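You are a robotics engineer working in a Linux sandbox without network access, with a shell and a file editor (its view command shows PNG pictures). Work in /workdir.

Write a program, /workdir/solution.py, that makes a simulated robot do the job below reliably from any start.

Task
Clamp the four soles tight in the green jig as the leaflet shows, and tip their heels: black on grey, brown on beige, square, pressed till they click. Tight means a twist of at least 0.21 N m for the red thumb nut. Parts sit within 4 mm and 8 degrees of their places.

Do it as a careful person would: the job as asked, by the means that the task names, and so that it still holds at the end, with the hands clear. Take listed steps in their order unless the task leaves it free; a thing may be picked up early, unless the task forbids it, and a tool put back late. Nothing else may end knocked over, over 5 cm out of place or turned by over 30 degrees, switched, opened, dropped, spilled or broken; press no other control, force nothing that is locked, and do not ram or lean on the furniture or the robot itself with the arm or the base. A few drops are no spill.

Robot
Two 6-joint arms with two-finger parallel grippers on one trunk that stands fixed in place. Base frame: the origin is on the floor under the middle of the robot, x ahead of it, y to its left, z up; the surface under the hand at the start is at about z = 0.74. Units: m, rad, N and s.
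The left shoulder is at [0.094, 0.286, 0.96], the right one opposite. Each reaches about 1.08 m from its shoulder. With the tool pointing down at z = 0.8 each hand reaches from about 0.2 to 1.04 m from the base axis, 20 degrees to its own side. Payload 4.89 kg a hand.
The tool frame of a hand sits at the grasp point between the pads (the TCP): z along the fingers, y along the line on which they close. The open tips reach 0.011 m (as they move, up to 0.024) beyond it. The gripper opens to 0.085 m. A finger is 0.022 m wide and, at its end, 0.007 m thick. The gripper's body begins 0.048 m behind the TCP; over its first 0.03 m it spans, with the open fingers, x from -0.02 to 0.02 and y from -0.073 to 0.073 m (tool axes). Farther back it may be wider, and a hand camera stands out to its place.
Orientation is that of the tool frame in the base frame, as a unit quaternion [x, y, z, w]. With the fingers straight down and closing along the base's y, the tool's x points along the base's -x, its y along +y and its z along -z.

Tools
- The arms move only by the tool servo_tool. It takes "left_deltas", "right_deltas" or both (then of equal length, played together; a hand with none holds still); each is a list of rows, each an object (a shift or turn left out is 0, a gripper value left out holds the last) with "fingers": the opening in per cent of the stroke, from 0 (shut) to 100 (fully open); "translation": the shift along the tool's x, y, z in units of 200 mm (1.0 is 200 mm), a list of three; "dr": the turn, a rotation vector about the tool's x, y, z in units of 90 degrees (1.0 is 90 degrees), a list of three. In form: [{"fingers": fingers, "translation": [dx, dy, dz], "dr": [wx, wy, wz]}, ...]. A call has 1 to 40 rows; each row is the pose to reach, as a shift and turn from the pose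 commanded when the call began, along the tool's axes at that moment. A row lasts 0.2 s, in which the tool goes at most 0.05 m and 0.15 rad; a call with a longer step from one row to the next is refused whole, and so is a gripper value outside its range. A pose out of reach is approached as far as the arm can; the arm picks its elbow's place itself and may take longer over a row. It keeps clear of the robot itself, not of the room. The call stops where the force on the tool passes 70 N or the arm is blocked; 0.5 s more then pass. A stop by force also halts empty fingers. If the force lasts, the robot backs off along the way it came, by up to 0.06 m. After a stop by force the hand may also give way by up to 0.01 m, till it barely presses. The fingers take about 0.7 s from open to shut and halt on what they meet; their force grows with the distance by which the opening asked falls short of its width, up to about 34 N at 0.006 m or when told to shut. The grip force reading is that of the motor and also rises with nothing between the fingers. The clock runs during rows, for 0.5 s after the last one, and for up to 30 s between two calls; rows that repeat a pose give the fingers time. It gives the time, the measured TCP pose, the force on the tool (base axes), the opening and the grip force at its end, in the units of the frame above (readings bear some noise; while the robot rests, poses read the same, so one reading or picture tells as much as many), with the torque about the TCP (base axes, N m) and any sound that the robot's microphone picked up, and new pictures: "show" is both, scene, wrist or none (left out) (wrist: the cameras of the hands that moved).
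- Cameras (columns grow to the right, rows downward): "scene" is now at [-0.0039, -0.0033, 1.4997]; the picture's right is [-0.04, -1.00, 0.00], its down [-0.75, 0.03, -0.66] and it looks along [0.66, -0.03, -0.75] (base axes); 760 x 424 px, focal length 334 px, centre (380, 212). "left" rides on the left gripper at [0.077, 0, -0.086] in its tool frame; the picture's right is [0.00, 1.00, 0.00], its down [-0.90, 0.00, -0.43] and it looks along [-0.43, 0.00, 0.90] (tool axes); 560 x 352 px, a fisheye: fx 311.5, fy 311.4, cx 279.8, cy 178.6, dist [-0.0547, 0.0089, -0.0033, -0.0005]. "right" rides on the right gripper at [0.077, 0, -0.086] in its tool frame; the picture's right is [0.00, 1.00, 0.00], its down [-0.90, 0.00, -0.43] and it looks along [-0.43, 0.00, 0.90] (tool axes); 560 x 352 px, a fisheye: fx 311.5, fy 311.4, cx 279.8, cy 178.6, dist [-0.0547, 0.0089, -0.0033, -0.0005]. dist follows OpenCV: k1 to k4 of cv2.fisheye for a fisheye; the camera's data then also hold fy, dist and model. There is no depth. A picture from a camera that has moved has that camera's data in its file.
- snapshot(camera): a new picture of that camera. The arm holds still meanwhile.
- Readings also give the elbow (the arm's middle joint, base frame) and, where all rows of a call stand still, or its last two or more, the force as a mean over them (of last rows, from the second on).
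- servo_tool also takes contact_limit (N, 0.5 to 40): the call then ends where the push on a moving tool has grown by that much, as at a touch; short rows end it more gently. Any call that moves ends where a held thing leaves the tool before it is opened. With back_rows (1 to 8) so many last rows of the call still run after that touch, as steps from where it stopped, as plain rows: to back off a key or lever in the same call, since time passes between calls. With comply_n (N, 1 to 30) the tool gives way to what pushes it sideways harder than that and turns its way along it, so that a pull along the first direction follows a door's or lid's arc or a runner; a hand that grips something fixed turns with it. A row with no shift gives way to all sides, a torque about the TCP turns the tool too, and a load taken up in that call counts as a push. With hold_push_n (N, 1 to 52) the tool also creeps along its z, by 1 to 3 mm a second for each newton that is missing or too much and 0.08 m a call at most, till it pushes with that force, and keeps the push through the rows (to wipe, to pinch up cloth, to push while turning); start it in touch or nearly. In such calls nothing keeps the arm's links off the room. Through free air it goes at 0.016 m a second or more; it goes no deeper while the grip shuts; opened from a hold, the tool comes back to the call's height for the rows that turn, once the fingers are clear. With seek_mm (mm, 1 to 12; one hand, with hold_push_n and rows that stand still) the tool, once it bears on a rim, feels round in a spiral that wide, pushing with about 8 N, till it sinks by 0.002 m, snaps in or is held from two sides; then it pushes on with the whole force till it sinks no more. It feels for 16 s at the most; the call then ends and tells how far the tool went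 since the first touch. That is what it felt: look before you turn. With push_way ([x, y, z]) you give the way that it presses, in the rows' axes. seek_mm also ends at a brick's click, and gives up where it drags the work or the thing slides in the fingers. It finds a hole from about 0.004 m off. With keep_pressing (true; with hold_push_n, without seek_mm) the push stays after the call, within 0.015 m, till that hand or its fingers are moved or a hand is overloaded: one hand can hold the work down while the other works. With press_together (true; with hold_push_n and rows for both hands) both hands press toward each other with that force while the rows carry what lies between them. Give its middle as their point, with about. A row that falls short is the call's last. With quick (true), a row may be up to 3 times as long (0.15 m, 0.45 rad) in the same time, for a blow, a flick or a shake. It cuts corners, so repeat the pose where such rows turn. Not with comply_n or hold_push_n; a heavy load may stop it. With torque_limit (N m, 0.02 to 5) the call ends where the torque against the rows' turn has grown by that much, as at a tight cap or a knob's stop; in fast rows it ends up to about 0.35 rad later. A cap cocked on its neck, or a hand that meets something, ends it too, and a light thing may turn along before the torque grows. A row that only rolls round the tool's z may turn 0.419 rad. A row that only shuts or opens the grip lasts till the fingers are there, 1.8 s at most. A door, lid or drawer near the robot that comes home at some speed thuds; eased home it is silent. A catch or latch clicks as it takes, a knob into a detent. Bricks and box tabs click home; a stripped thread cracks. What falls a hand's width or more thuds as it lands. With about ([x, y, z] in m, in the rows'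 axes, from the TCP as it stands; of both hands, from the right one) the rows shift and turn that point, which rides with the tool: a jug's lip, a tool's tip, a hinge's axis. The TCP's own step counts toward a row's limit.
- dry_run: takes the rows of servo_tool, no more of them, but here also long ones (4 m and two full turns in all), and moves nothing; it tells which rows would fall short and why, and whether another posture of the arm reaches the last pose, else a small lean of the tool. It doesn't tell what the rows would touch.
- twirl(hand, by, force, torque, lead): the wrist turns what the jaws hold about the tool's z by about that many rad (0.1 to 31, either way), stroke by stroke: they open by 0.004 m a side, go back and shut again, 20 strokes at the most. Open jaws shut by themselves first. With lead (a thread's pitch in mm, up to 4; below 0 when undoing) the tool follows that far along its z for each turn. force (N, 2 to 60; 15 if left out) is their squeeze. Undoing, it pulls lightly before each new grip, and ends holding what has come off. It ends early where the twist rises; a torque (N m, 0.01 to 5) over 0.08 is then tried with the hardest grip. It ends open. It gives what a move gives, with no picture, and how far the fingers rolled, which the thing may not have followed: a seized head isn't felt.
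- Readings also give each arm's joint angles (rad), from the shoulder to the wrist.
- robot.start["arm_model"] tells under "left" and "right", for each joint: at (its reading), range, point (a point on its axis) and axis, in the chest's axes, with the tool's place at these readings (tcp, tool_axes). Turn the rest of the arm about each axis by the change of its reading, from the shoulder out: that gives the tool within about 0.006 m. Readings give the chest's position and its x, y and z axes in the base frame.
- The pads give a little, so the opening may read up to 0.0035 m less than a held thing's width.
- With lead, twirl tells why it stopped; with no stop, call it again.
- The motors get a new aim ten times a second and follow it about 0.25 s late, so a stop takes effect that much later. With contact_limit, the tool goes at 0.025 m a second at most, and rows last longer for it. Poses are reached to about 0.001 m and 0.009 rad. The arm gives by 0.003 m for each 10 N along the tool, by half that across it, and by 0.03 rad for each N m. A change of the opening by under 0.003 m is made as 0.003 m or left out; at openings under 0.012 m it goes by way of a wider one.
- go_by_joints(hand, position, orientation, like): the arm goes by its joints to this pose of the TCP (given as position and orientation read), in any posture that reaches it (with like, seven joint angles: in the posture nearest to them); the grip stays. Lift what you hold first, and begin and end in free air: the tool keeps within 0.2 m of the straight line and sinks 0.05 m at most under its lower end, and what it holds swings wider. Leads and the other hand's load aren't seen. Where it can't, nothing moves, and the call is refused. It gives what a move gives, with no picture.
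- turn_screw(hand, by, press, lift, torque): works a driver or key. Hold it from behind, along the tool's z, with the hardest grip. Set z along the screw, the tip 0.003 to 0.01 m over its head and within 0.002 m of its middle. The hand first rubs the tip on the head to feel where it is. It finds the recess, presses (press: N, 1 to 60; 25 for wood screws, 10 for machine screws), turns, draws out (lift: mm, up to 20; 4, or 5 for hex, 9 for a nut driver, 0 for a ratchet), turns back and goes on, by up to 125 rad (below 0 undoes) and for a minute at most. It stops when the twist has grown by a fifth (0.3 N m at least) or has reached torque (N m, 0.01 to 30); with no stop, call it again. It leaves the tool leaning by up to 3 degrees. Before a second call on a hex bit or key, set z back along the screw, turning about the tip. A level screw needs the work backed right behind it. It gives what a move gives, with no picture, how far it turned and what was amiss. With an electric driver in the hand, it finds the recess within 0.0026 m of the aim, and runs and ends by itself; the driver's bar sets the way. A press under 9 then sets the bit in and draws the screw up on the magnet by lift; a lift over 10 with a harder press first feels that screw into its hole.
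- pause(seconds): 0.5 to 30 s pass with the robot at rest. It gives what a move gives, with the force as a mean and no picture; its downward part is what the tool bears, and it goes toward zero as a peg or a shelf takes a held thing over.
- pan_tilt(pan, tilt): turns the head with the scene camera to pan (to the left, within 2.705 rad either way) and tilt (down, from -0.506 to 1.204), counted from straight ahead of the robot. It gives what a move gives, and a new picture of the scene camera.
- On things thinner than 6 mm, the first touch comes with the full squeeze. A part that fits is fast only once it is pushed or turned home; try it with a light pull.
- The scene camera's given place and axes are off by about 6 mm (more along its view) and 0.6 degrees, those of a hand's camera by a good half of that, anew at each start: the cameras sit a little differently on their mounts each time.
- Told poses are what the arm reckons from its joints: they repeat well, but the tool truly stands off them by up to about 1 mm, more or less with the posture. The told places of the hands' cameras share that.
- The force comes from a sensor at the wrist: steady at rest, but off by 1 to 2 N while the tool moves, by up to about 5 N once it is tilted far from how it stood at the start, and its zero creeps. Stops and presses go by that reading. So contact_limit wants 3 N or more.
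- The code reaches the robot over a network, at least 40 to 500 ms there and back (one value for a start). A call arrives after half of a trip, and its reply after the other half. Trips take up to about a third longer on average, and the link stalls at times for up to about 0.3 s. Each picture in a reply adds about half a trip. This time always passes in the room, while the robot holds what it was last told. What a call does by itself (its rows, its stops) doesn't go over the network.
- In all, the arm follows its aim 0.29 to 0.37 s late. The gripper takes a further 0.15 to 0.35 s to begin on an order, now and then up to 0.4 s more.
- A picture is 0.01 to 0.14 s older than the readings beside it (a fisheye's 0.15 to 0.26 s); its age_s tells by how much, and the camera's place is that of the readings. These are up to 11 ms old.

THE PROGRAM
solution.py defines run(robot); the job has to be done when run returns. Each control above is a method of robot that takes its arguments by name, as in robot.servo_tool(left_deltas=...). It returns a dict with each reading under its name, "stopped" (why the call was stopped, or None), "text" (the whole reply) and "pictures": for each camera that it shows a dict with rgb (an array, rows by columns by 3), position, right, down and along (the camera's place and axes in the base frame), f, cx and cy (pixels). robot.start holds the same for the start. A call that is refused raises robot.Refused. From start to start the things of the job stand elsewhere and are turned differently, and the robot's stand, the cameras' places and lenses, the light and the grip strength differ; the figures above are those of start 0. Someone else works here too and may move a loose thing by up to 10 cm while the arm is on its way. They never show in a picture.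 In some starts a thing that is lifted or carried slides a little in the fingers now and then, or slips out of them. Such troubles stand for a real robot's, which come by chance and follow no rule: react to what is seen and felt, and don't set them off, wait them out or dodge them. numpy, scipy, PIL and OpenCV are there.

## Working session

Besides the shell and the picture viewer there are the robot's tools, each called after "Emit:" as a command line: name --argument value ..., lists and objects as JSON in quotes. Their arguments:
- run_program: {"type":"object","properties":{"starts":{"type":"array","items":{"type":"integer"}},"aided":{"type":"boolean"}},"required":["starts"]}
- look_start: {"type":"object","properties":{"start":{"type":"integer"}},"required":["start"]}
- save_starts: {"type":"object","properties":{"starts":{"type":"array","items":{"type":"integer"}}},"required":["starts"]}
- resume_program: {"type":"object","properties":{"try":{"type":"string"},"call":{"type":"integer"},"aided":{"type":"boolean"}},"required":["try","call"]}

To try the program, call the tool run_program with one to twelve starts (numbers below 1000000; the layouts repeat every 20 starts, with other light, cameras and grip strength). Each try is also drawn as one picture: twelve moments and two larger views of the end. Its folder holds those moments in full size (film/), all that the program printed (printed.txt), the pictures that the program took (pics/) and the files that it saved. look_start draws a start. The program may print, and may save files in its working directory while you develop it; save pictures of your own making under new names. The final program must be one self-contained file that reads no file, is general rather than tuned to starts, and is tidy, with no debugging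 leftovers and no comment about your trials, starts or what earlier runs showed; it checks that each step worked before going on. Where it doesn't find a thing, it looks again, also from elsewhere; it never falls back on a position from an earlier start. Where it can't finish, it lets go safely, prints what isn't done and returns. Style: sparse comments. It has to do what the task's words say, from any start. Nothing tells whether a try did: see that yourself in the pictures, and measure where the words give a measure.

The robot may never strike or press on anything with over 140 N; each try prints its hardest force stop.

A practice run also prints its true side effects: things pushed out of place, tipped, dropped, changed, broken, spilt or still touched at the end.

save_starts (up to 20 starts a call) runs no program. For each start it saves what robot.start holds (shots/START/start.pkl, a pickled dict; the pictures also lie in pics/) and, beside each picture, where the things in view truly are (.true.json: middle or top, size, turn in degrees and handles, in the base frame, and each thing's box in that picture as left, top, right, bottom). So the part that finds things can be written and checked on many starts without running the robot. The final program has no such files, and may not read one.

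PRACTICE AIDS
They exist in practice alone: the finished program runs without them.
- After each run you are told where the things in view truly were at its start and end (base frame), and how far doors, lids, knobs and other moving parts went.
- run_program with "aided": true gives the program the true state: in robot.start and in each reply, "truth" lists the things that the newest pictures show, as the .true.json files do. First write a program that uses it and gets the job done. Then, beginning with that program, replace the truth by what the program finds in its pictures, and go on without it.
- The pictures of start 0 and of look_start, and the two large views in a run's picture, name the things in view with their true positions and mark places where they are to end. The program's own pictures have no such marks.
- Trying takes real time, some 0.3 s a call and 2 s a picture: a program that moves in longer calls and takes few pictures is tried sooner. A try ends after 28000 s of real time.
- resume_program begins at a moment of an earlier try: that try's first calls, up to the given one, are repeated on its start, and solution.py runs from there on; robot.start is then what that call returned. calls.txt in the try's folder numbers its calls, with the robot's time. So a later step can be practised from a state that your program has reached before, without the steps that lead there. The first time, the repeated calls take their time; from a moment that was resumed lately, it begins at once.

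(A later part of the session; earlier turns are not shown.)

View /workdir/v/m1.png

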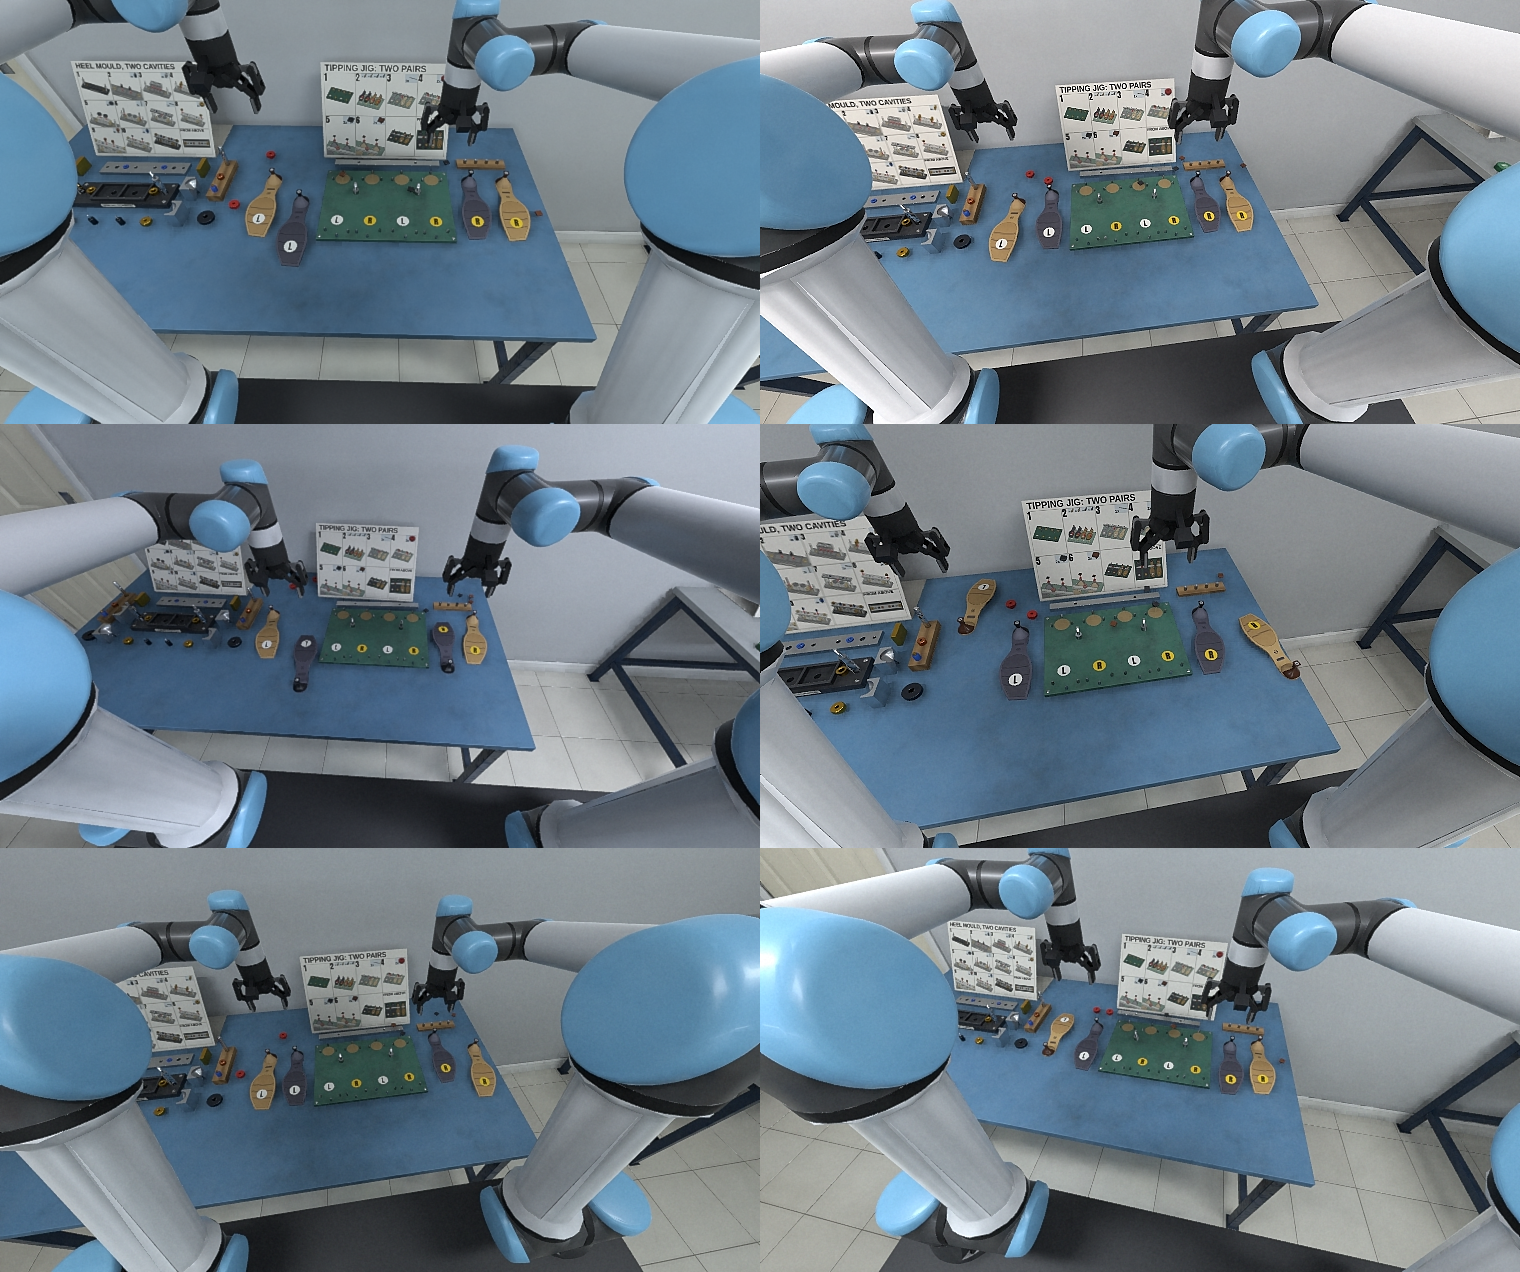

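View /workdir/v/m2.png

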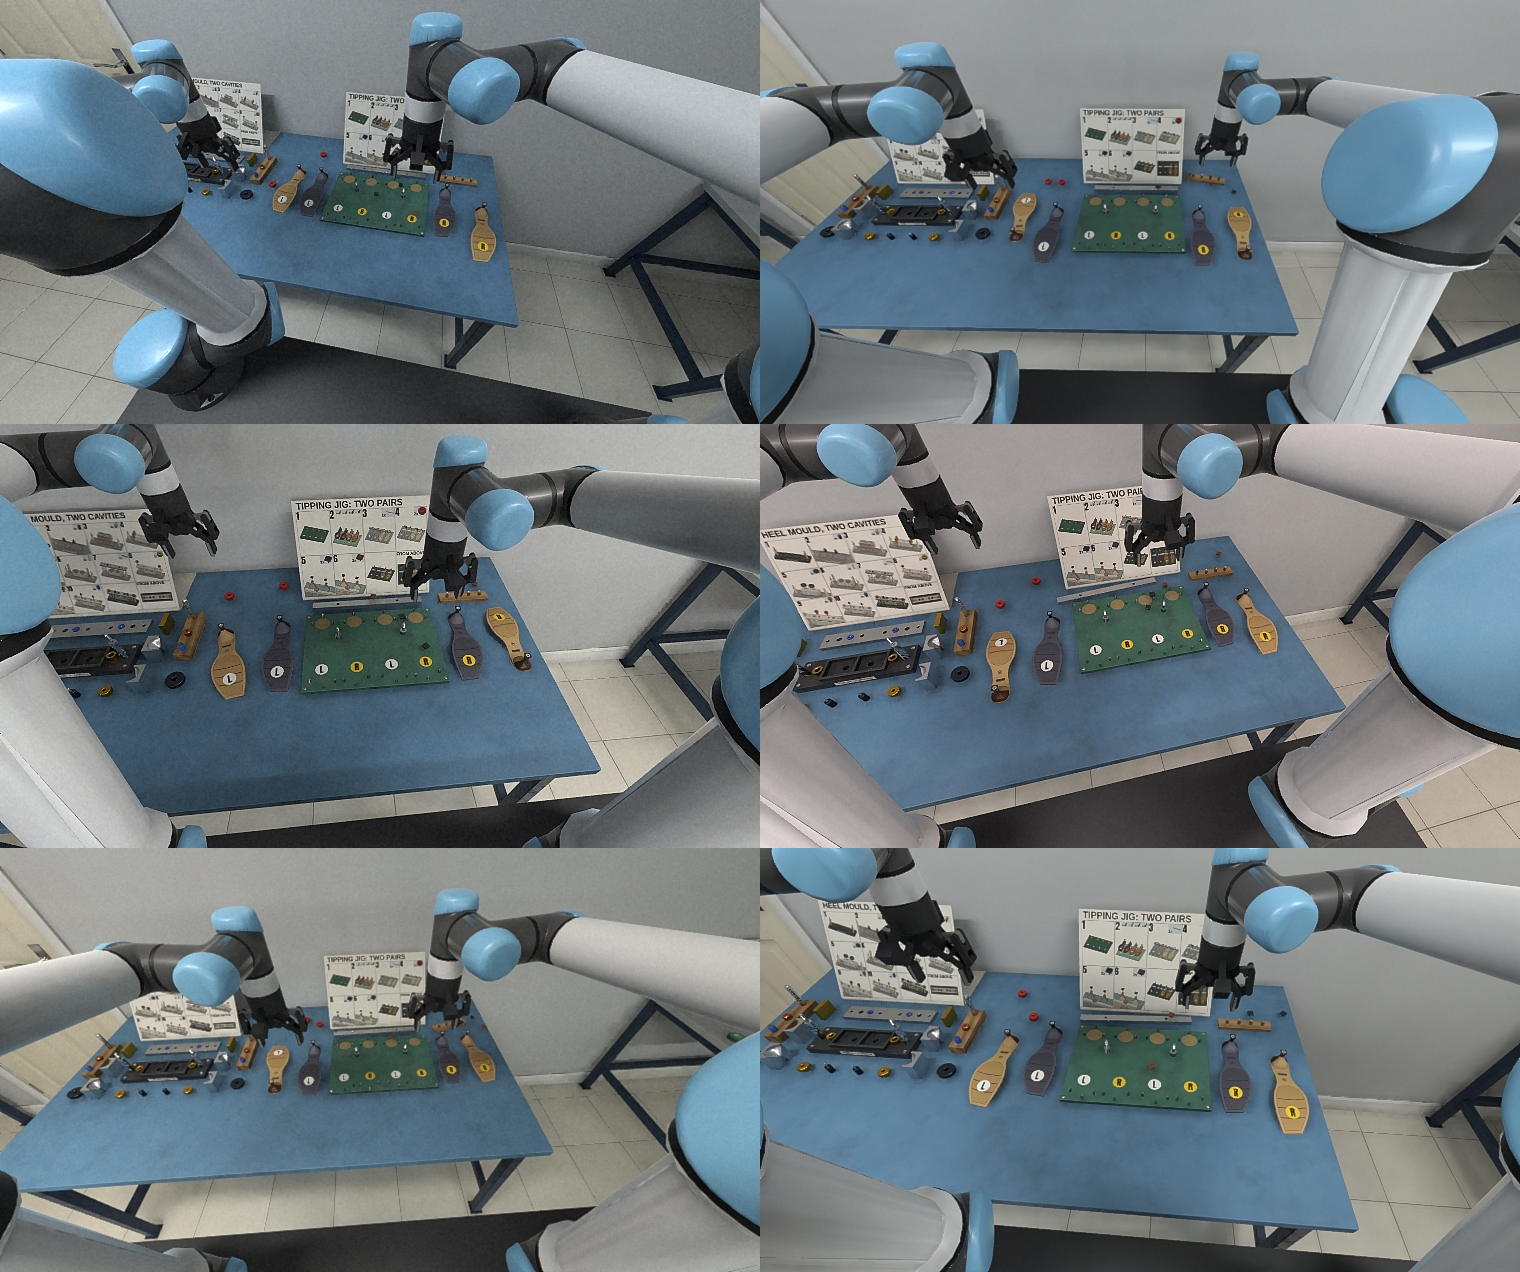

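```bash
cd /workdir; mkdir -p dev; cat > dev/base0.py <<'E'
import math, pickle, json
import numpy as np, cv2
from scipy.spatial.transform import Rotation as Rot, Slerp

DOWN = Rot.from_quat([0, 1, 0, 0])
def down(yaw=0., pitch=0.):
    return Rot.from_euler('z', yaw) * Rot.from_euler('y', -pitch) * DOWN

class Arm:
    def __init__(s, robot, side, W):
        s.robot, s.side, s.W = robot, side, W
    @property
    def p(s): return np.array(s.W['r'][s.side + '_position'], float)
    @property
    def R(s): return Rot.from_quat(s.W['r'][s.side + '_orientation'])
    def rows(s, p, R, step=0.045, fingers=None):
        p0, R0 = s.p, s.R
        d = R0.inv().apply(np.asarray(p) - p0); w = (R0.inv() * R).as_rotvec()
        n = max(1, math.ceil(np.linalg.norm(d) / step), math.ceil(np.linalg.norm(w) / 0.14))
        out = []
        for i in range(1, n + 1):
            r = {'translation': (d * i / n / 0.2).tolist(), 'dr': (w * i / n / (math.pi / 2)).tolist()}
            if fingers is not None: r['fingers'] = fingers
            out.append(r)
        return out
    def servo(s, rows, **k):
        r = s.robot.servo_tool(**{s.side + '_deltas': rows}, **k)
        s.W['r'] = r
        return r
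    def move(s, p, R=None, step=0.045, fingers=None, **k):
        R = s.R if R is None else R
        r = s.servo(s.rows(p, R, step, fingers), **k)
        print(s.side, 'move', np.round(p, 4), 'err mm', np.round((s.p - p) * 1000, 1), 'rot', np.round((s.R * R.inv()).as_rotvec(), 4), r['stopped'], 't', r['t'], 'F', r[s.side+'_contact_force'])
        return r
    def snap(s, name):
        r = s.robot.snapshot(camera=s.side)
        pickle.dump({'r': r, 'p': s.p, 'q': s.R.as_quat()}, open(name + '.pkl', 'wb'))
        return r
E
cat dev/base0.py > solution.py; cat >> solution.py <<'E'

def run(robot):
    W = {'r': robot.start}
    L, R = Arm(robot, 'left', W), Arm(robot, 'right', W)
    print(json.dumps(robot.start.get('truth'))[:3000])
    r = R.move([0.70, 0.0, 0.98], down(0, 0.75)); print(r['text']); print(r.keys())
    r = R.snap('leaf0'); print(r['text'], r.keys())
    for i, (y, z) in enumerate([(0.1, 1.03), (-0.1, 1.03), (-0.1, 0.93), (0.1, 0.93)]):
        R.move([0.83, y, z], down(0, 0.7)); R.snap(f'leaf{i+1}')
    R.move([0.70, 0.0, 0.95], down())
    R.snap('jig0')
    R.move([0.62, 0.0, 0.95], down()); R.snap('jig1')
    R.move([0.571, -0.046, 0.80], down()); R.snap('tip0')
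    R.move([0.571, -0.046, 0.85], down())
    R.move([0.58, -0.046, 0.82], down(0, 0.7)); R.snap('tip1')
    R.move([0.66, -0.046, 0.86], down(0, 0.7)); R.snap('stud')
    R.move([0.72, -0.263, 0.87], down(0, 0.0)); R.snap('sole0')
    R.move([0.72, -0.263, 0.82], down(0, 0.0)); R.snap('sole1')
    R.move([0.72, -0.263, 0.87], down(0, 0.0))
    R.move([0.67, -0.24, 0.85], down(-1.57, 0.7)); R.snap('sole2')
    R.move([0.62, -0.263, 0.92], down(0, 0.0)); R.snap('sole3')
    R.move([0.82, -0.263, 0.85], down(0, 0.5)); R.snap('holder')
    L.move([0.80, 0.35, 0.82], down(0, 0.3)); L.snap('nut')
    L.move([0.78, 0.25, 0.86], down(0, 0.0)); L.snap('bar')
E
```

```text
(no output)
```

Emit:
run_program --starts '[0]' --aided true

```text
start 0: the program ran to its end; ended at 39 s after 36 calls; force stops 0; side effects: none; picture: runs/002_start0/film.png
truly, at the start (base frame, m): left grey sandal sole middle [0.618, 0.263, 0.763], turned -178.0 degrees; right grey sandal sole middle [0.618, -0.263, 0.763], turned 179.0 degrees; left beige sandal sole middle [0.618, 0.369, 0.763], turned 179.0 degrees; right beige sandal sole middle [0.561, -0.402, 0.763], turned 180.0 degrees; clamp bar middle [0.792, 0.123, 0.747], turned 90.0 degrees; red thumb nut middle [0.814, 0.35, 0.749], turned -23.0 degrees; red thumb nut middle [0.628, 0.453, 0.749], turned 167.0 degrees; black peg tip middle [0.806, -0.231, 0.748], turned 64.0 degrees; black peg tip middle [0.862, -0.427, 0.748], turned -114.0 degrees; brown peg tip middle [0.904, -0.268, 0.748], turned -102.0 degrees; brown peg tip middle [0.571, -0.046, 0.76], turned 11.0 degrees; tip holder middle [0.832, -0.319, 0.753], turned -86.0 degrees; water coupling middle [0.645, 0.525, 0.772], turned 90.0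 degrees; seat core middle [0.55, 0.525, 0.748], turned -90.0 degrees; copper sprue bush middle [0.7, 0.525, 0.762], turned -90.0 degrees; cavity block middle [0.55, 0.602, 0.766], turned -90.0 degrees
truly, at the end (base frame, m): left grey sandal sole middle [0.618, 0.263, 0.763], turned -178.0 degrees; right grey sandal sole middle [0.618, -0.263, 0.763], turned 179.0 degrees; left beige sandal sole middle [0.618, 0.369, 0.763], turned 179.0 degrees; right beige sandal sole middle [0.561, -0.402, 0.763], turned 180.0 degrees; clamp bar middle [0.792, 0.123, 0.747], turned 90.0 degrees; red thumb nut middle [0.814, 0.35, 0.749], turned -23.0 degrees; red thumb nut middle [0.628, 0.453, 0.749], turned 167.0 degrees; black peg tip middle [0.806, -0.231, 0.748], turned 64.0 degrees; black peg tip middle [0.862, -0.427, 0.748], turned -114.0 degrees; brown peg tip middle [0.904, -0.268, 0.748], turned -102.0 degrees; brown peg tip middle [0.571, -0.046, 0.76], turned 11.0 degrees; tip holder middle [0.832, -0.319, 0.753], turned -86.0 degrees; tipping leaflet middle [0.924, 0.009, 0.873], turned -89.0 degrees; guide pillar middle [0.765, 0.525, 0.792], turned -90.0 degrees; copper sprue bush middle [0.7, 0.525, 0.762], turned -90.0 degrees; drilled holder middle [0.705, 0.525, 0.753], turned -90.0 degrees
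_wrist_torque', 'left_gripper_width', 'left_grasp_force', 'left_joint angles', 'left_elbow', 'right_position', 'right_orientation', 'right_contact_force', 'right_wrist_torque', 'right_gripper_width', 'right_grasp_force', 'right_joint angles', 'right_elbow', "right joints allow a turn about the tool's z of", 'chest position', 'chest axes', 'head pan, tilt', 'truth', 'pictures'])
taken dict_keys(['stopped', 'text', 'taken', 'truth', 'pictures'])
right move [0.83 0.1  1.03] err mm [-0.7  0.9 -0.2] rot [ 0.0005 -0.0004  0.0044] None t 3.6 F [0.1, -2.1, 0.0]
right move [ 0.83 -0.1   1.03] err mm [-0.1 -0.3  0.2] rot [-0.0007 -0.0004  0.0019] None t 5.5 F [0.7, -1.4, -0.1]
right move [ 0.83 -0.1   0.93] err mm [ 0.6 -0.2 -0.2] rot [-0.0019 -0.0023 -0.0007] None t 7.1 F [1.0, -1.6, -0.4]
right move [0.83 0.1  0.93] err mm [0.2 0.7 0.7] rot [ 0.0014  0.0059 -0.0038] None t 9.0 F [0.4, -1.5, 0.4]
right move [0.7  0.   0.95] err mm [ 0.1 -1.2 -0.6] rot [ 0.    -0.008  0.004] None t 10.9 F [-0.3, -1.0, 0.5]
right move [0.62 0.   0.95] err mm [ 0.   0.3 -0.6] rot [0.    0.002 0.002] None t 12.2 F [0.3, -0.6, 0.0]
right move [ 0.571 -0.046  0.8  ] err mm [-0.2  0.1  0.3] rot [ 0.     0.002 -0.006] None t 14.0 F [-0.4, -0.9, -0.3]
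right move [ 0.571 -0.046  0.85 ] err mm [-0.3  0.1  0.9] rot [0.    0.    0.004] None t 15.3 F [0.0, -1.2, 0.2]
right move [ 0.58  -0.046  0.82 ] err mm [0.3 0.2 0. ] rot [0.0019 0.0021 0.0007] None t 17.2 F [1.2, -2.2, -0.2]
right move [ 0.66  -0.046  0.86 ] err mm [ 0.2 -0.6  0.3] rot [-0.0012  0.0021 -0.0026] None t 18.6 F [0.0, -2.0, 0.1]
right move [ 0.72  -0.263  0.87 ] err mm [-0.6  1.5  0. ] rot [ 0.    -0.008  0.002] None t 21.3 F [-0.5, -0.5, 0.2]
right move [ 0.72  -0.263  0.82 ] err mm [ 0.2 -1.  -0.7] rot [0.    0.002 0.002] None t 23.5 F [-0.6, -0.5, -0.4]
right move [ 0.72  -0.263  0.87 ] err mm [-0.1  0.1  0.1] rot [0.    0.002 0.002] None t 24.8 F [0.1, -1.0, 0.2]
right move [ 0.67 -0.24  0.85] err mm [-0.1  0.2  0.7] rot [-0.0016 -0.0063 -0.0015] None t 28.1 F [1.1, -0.1, 1.1]
right move [ 0.62  -0.263  0.92 ] err mm [0.9 0.5 0.2] rot [ 0.004  0.008 -0.004] None t 31.7 F [-0.3, -0.4, 0.3]
right move [ 0.82  -0.263  0.85 ] err mm [-0.3 -0.5 -0.7] rot [-0.0068 -0.0011  0.0024] None t 33.7 F [0.5, -1.4, -0.2]
left move [0.8  0.35 0.82] err mm [ 0.2 -0.6 -0.2] rot [-0.0023  0.0069  0.0017] None t 36.5 F [0.0, 1.4, -0.7]
left move [0.78 0.25 0.86] err mm [-0.2  1.1 -1.2] rot [ 0.004 -0.004 -0.004] None t 38.8 F [-0.4, -0.2, 0.1]
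```

```bash
cd /workdir; ls runs/*; ls runs/002_start0/pics; head -c 7000 runs/002_start0/printed.txt | tail -c 4200; cat runs/002_start0/calls.txt | head -8 | cut -c1-300
```

```text
bar.pkl
calls.txt
film
film.png
holder.pkl
jig0.pkl
jig1.pkl
leaf0.pkl
leaf1.pkl
leaf2.pkl
leaf3.pkl
leaf4.pkl
nut.pkl
pics
printed.txt
sole0.pkl
sole1.pkl
sole2.pkl
sole3.pkl
solution.py
stud.pkl
tip0.pkl
tip1.pkl
000_left.json
000_left.png
000_right.json
000_right.png
000_scene.json
000_scene.png
002_right.json
002_right.png
004_right.json
004_right.png
007_right.json
007_right.png
009_right.json
009_right.png
011_right.json
011_right.png
014_right.json
014_right.png
016_right.json
016_right.png
018_right.json
018_right.png
022_right.json
022_right.png
024_right.json
024_right.png
026_right.json
026_right.png
029_right.json
029_right.png
032_right.json
032_right.png
035_right.json
035_right.png
037_right.json
037_right.png
039_left.json
039_left.png
042_left.json
042_left.png
26], "yaw": -86.0, "tilt": 0, "foot_top_z": [0.74, 0.766]}, {"name": "water coupling", "centre": [0.645, 0.525, 0.772], "size": [0.017, 0.017, 0.035], "yaw": 90.0, "tilt": 0, "foot_top_z": [0.755, 0.79]}, {"name": "seat core", "centre": [0.55, 0.525, 0.748], "size": [0.048, 0.048, 0.016], "yaw": -90.0, "tilt": 0, "foot_top_z": [0.74, 0.757]}, {"name": "copper sprue bush", "centre": [0.7, 0.525, 0.762], "size": [0.022, 0.022, 0.033], "yaw": -90.0, "tilt": 0, "foot_top_z": [0.746, 0.779]}, {"name": "cavity block", "centre": [0.55, 0.602, 0.766], "size": [0.029, 0.054, 0.052], "yaw": -90.0, "tilt": 0, "foot_top_z": [0.74, 0.792]}]
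right move [0.7  0.   0.98] err mm [-0.4  0.   0.3] rot [-0.0004  0.0027 -0.0045] None t 1.9 F [0.3, -2.7, 0.0]
t: 1.9
left_position: [0.5552, 0.4093, 1.0922]
left_orientation: [0.0, 1.0, 0.0, 0.0]
left_contact_force: [0.2, 0.5, -0.1]
left_wrist_torque: [-0.08, 0.03, 0.0]
left_gripper_width: 0.0853
left_grasp_force: 0.0
left_joint angles: [-0.251, -0.028, 0.0, 1.728, 1.7, 1.571, -0.253]
left_elbow: [0.0509, 0.4101, 1.385]
right_position: [0.6996, 0.0, 0.9803]
right_orientation: [0.002, 0.931, -0.001, 0.365]
right_contact_force: [0.3, -2.7, 0.0]
right_wrist_torque: [0.26, 0.0, 0.26]
right_gripper_width: 0.0853
right_grasp_force: 0.2
right_joint angles: [0.513, 0.553, 0.0, 1.635, 2.864, 1.915, 0.394]
right_elbow: [0.251, -0.3051, 1.322]
right joints allow a turn about the tool's z of: [2.618, -3.316]
chest position: [-0.0001, 0.0, 0.9599]
chest axes: [[1.0, 0.0001, 0.0002], [-0.0001, 1.0, 0.0001], [-0.0002, -0.0001, 1.0]]
head pan, tilt: [-0.04, 0.846]
dict_keys(['stopped', 'text', 't', 'left_position', 'left_orientation', 'left_contact_force', 'left_wrist_torque', 'left_gripper_width', 'left_grasp_force', 'left_joint angles', 'left_elbow', 'right_position', 'right_orientation', 'right_contact_force', 'right_wrist_torque', 'right_gripper_width', 'right_grasp_force', 'right_joint angles', 'right_elbow', "right joints allow a turn about the tool's z of", 'chest position', 'chest axes', 'head pan, tilt', 'truth', 'pictures'])
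taken dict_keys(['stopped', 'text', 'taken', 'truth', 'pictures'])
right move [0.83 0.1  1.03] err mm [-0.7  0.9 -0.2] rot [ 0.0005 -0.0004  0.0044] None t 3.6 F [0.1, -2.1, 0.0]
right move [ 0.83 -0.1   1.03] err mm [-0.1 -0.3  0.2] rot [-0.0007 -0.0004  0.0019] None t 5.5 F [0.7, -1.4, -0.1]
right move [ 0.83 -0.1   0.93] err mm [ 0.6 -0.2 -0.2] rot [-0.0019 -0.0023 -0.0007] None t 7.1 F [1.0, -1.6, -0.4]
right move [0.83 0.1  0.93] err mm [0.2 0.7 0.7] rot [ 0.0014  0.0059 -0.0038] None t 9.0 F [0.4, -1.5, 0.4]
right move [0.7  0.   0.95] err mm [ 0.1 -1.2 -0.6] rot [ 0.    -0.008  0.004] None t 10.9 F [-0.3, -1.0, 0.5]
right move [0.62 0.   0.95] err mm [ 0.   0.3 -0.6] rot [0.    0.002 0.002] None t 12.2 F [0.3, -0.6, 0.0]
right move [ 0.571 -0.046  0.8  ] err mm [-0.2  0.1  0.3] rot [ 0.     0.002 -0.006] None t 14.0 F [-0.4, -0.9, -0.3]
right move [ 0.571 -0.046  0.85 ] err mm [-0.3  0.1  0.9] rot [0.    0.    0.004] None t 15.3 F [0.0, -1.2, 0.2]
right move [ 0.58  -0.046  0.82 ] err mm [0.3 0.2 0. ] rot [0.0019 0.0021 0.0007] None t 17.2 F [1.2, -2.2, -0.2]
right move [ 0.66  -0.046  0.86 ] err mm [ 0.2 -0.6  0.3] rot [-0.0012  0.0021 -0.0026] None t 18.6 F [0.0, -2.0, 0.1]
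right move [ 0.72  -0.263  0.87 ] err mm [-0.6  1.5  0. ] rot [ 0.    -0.008  0.002] None t 21.3 F [-0.5, -0.5, 0.2]
right move [ 0.72  -0.263  0.82 ] err mm [ 0.2 -1.  -0.7] rot [0.    0.002 0.002] None t 23.5 F [-0.6, -0.5, -0.4]
right move [ 0.72  -0.263  0.87 ] err mm [-0.1  0.1  0.1] rot [0.    0.002 0.002] None t 24.8 F [0.1, -1.0, 0.2]
right move [ 0.67 -0.24  0.85] err mm [-0.1  0.2  0.7] rot [-0.0016 -0.0063 -0.0015] None t 28.1 F [1.1, -0.1, 1.1]
right move [ 0.62  -0.263  0.92 ] err mm [0.9 0.5 0.2] rot [ 0.004  0.008 -0.004] None t 31.7 F [-0.3, -0.4, 0.3]
right move [ 0.82  -0.263  0.85 ] err mm [-0.3 -0.5 -0.7] rot [-0.0068 -0.0011  0.0024] None t 33.7 F [0.5, -1.4, -0.2]
left move [0.8  0.35 0.82] err mm [ 0.2 -0.6 -0.2] rot [-0.0023  0.0069  0.0017] None t 36.5 F [0.0, 1.4, -0.7]
left move [0.78 0.25 0.86] err mm [-0.2  1.1 -1.2] rot [ 0.004 -0.004 -0.004] None t 38.8 F [-0.4, -0.2, 0.1]
1 1.9 s servo_tool
2 2.0 s snapshot
3 3.6 s servo_tool
4 3.8 s snapshot
5 5.5 s servo_tool
6 5.7 s snapshot
7 7.1 s servo_tool
8 7.2 s snapshot
```

```bash
cd /workdir; cat > dev/mont.py <<'E'
import sys,pickle,cv2,numpy as np
def load(f):
    if f.endswith('.png'): return cv2.imread(f)
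    d=pickle.load(open(f,'rb')); r=d.get('r',d)
    p=list(r['pictures'].values())[0]
    return p['rgb'][:,:,::-1].copy()
def mont(out,files,cols=2,scale=1.5,rot=True):
    ims=[]
    for f in files:
        im=load(f) if isinstance(f,str) else f
        if rot: im=np.ascontiguousarray(im[::-1,::-1])
        im=cv2.resize(im,None,fx=scale,fy=scale,interpolation=cv2.INTER_CUBIC)
        if isinstance(f,str): cv2.putText(im,f.split('/')[-1],(5,18),0,.55,(0,255,255),1)
        ims.append(im)
    h=max(i.shape[0] for i in ims); w=max(i.shape[1] for i in ims)
    ims=[cv2.copyMakeBorder(i,0,h-i.shape[0],0,w-i.shape[1],0) for i in ims]
    while len(ims)%cols: ims.append(np.zeros_like(ims[0]))
    cv2.imwrite(out,np.vstack([np.hstack(ims[i:i+cols]) for i in range(0,len(ims),cols)]))
if __name__=='__main__':
    mont(sys.argv[1],sys.argv[4:],int(sys.argv[2]),float(sys.argv[3]))
E
cd runs/002_start0; python3 ../../dev/mont.py ../../v/a.png 2 1.6 leaf[1-4].pkl;  python3 ../../dev/mont.py ../../v/b.png 2 1.6 jig0.pkl jig1.pkl tip0.pkl tip1.pkl stud.pkl holder.pkl; python3 ../../dev/mont.py ../../v/c.png 2 1.6 sole?.pkl nut.pkl bar.pkl
```

```text
(no output)
```

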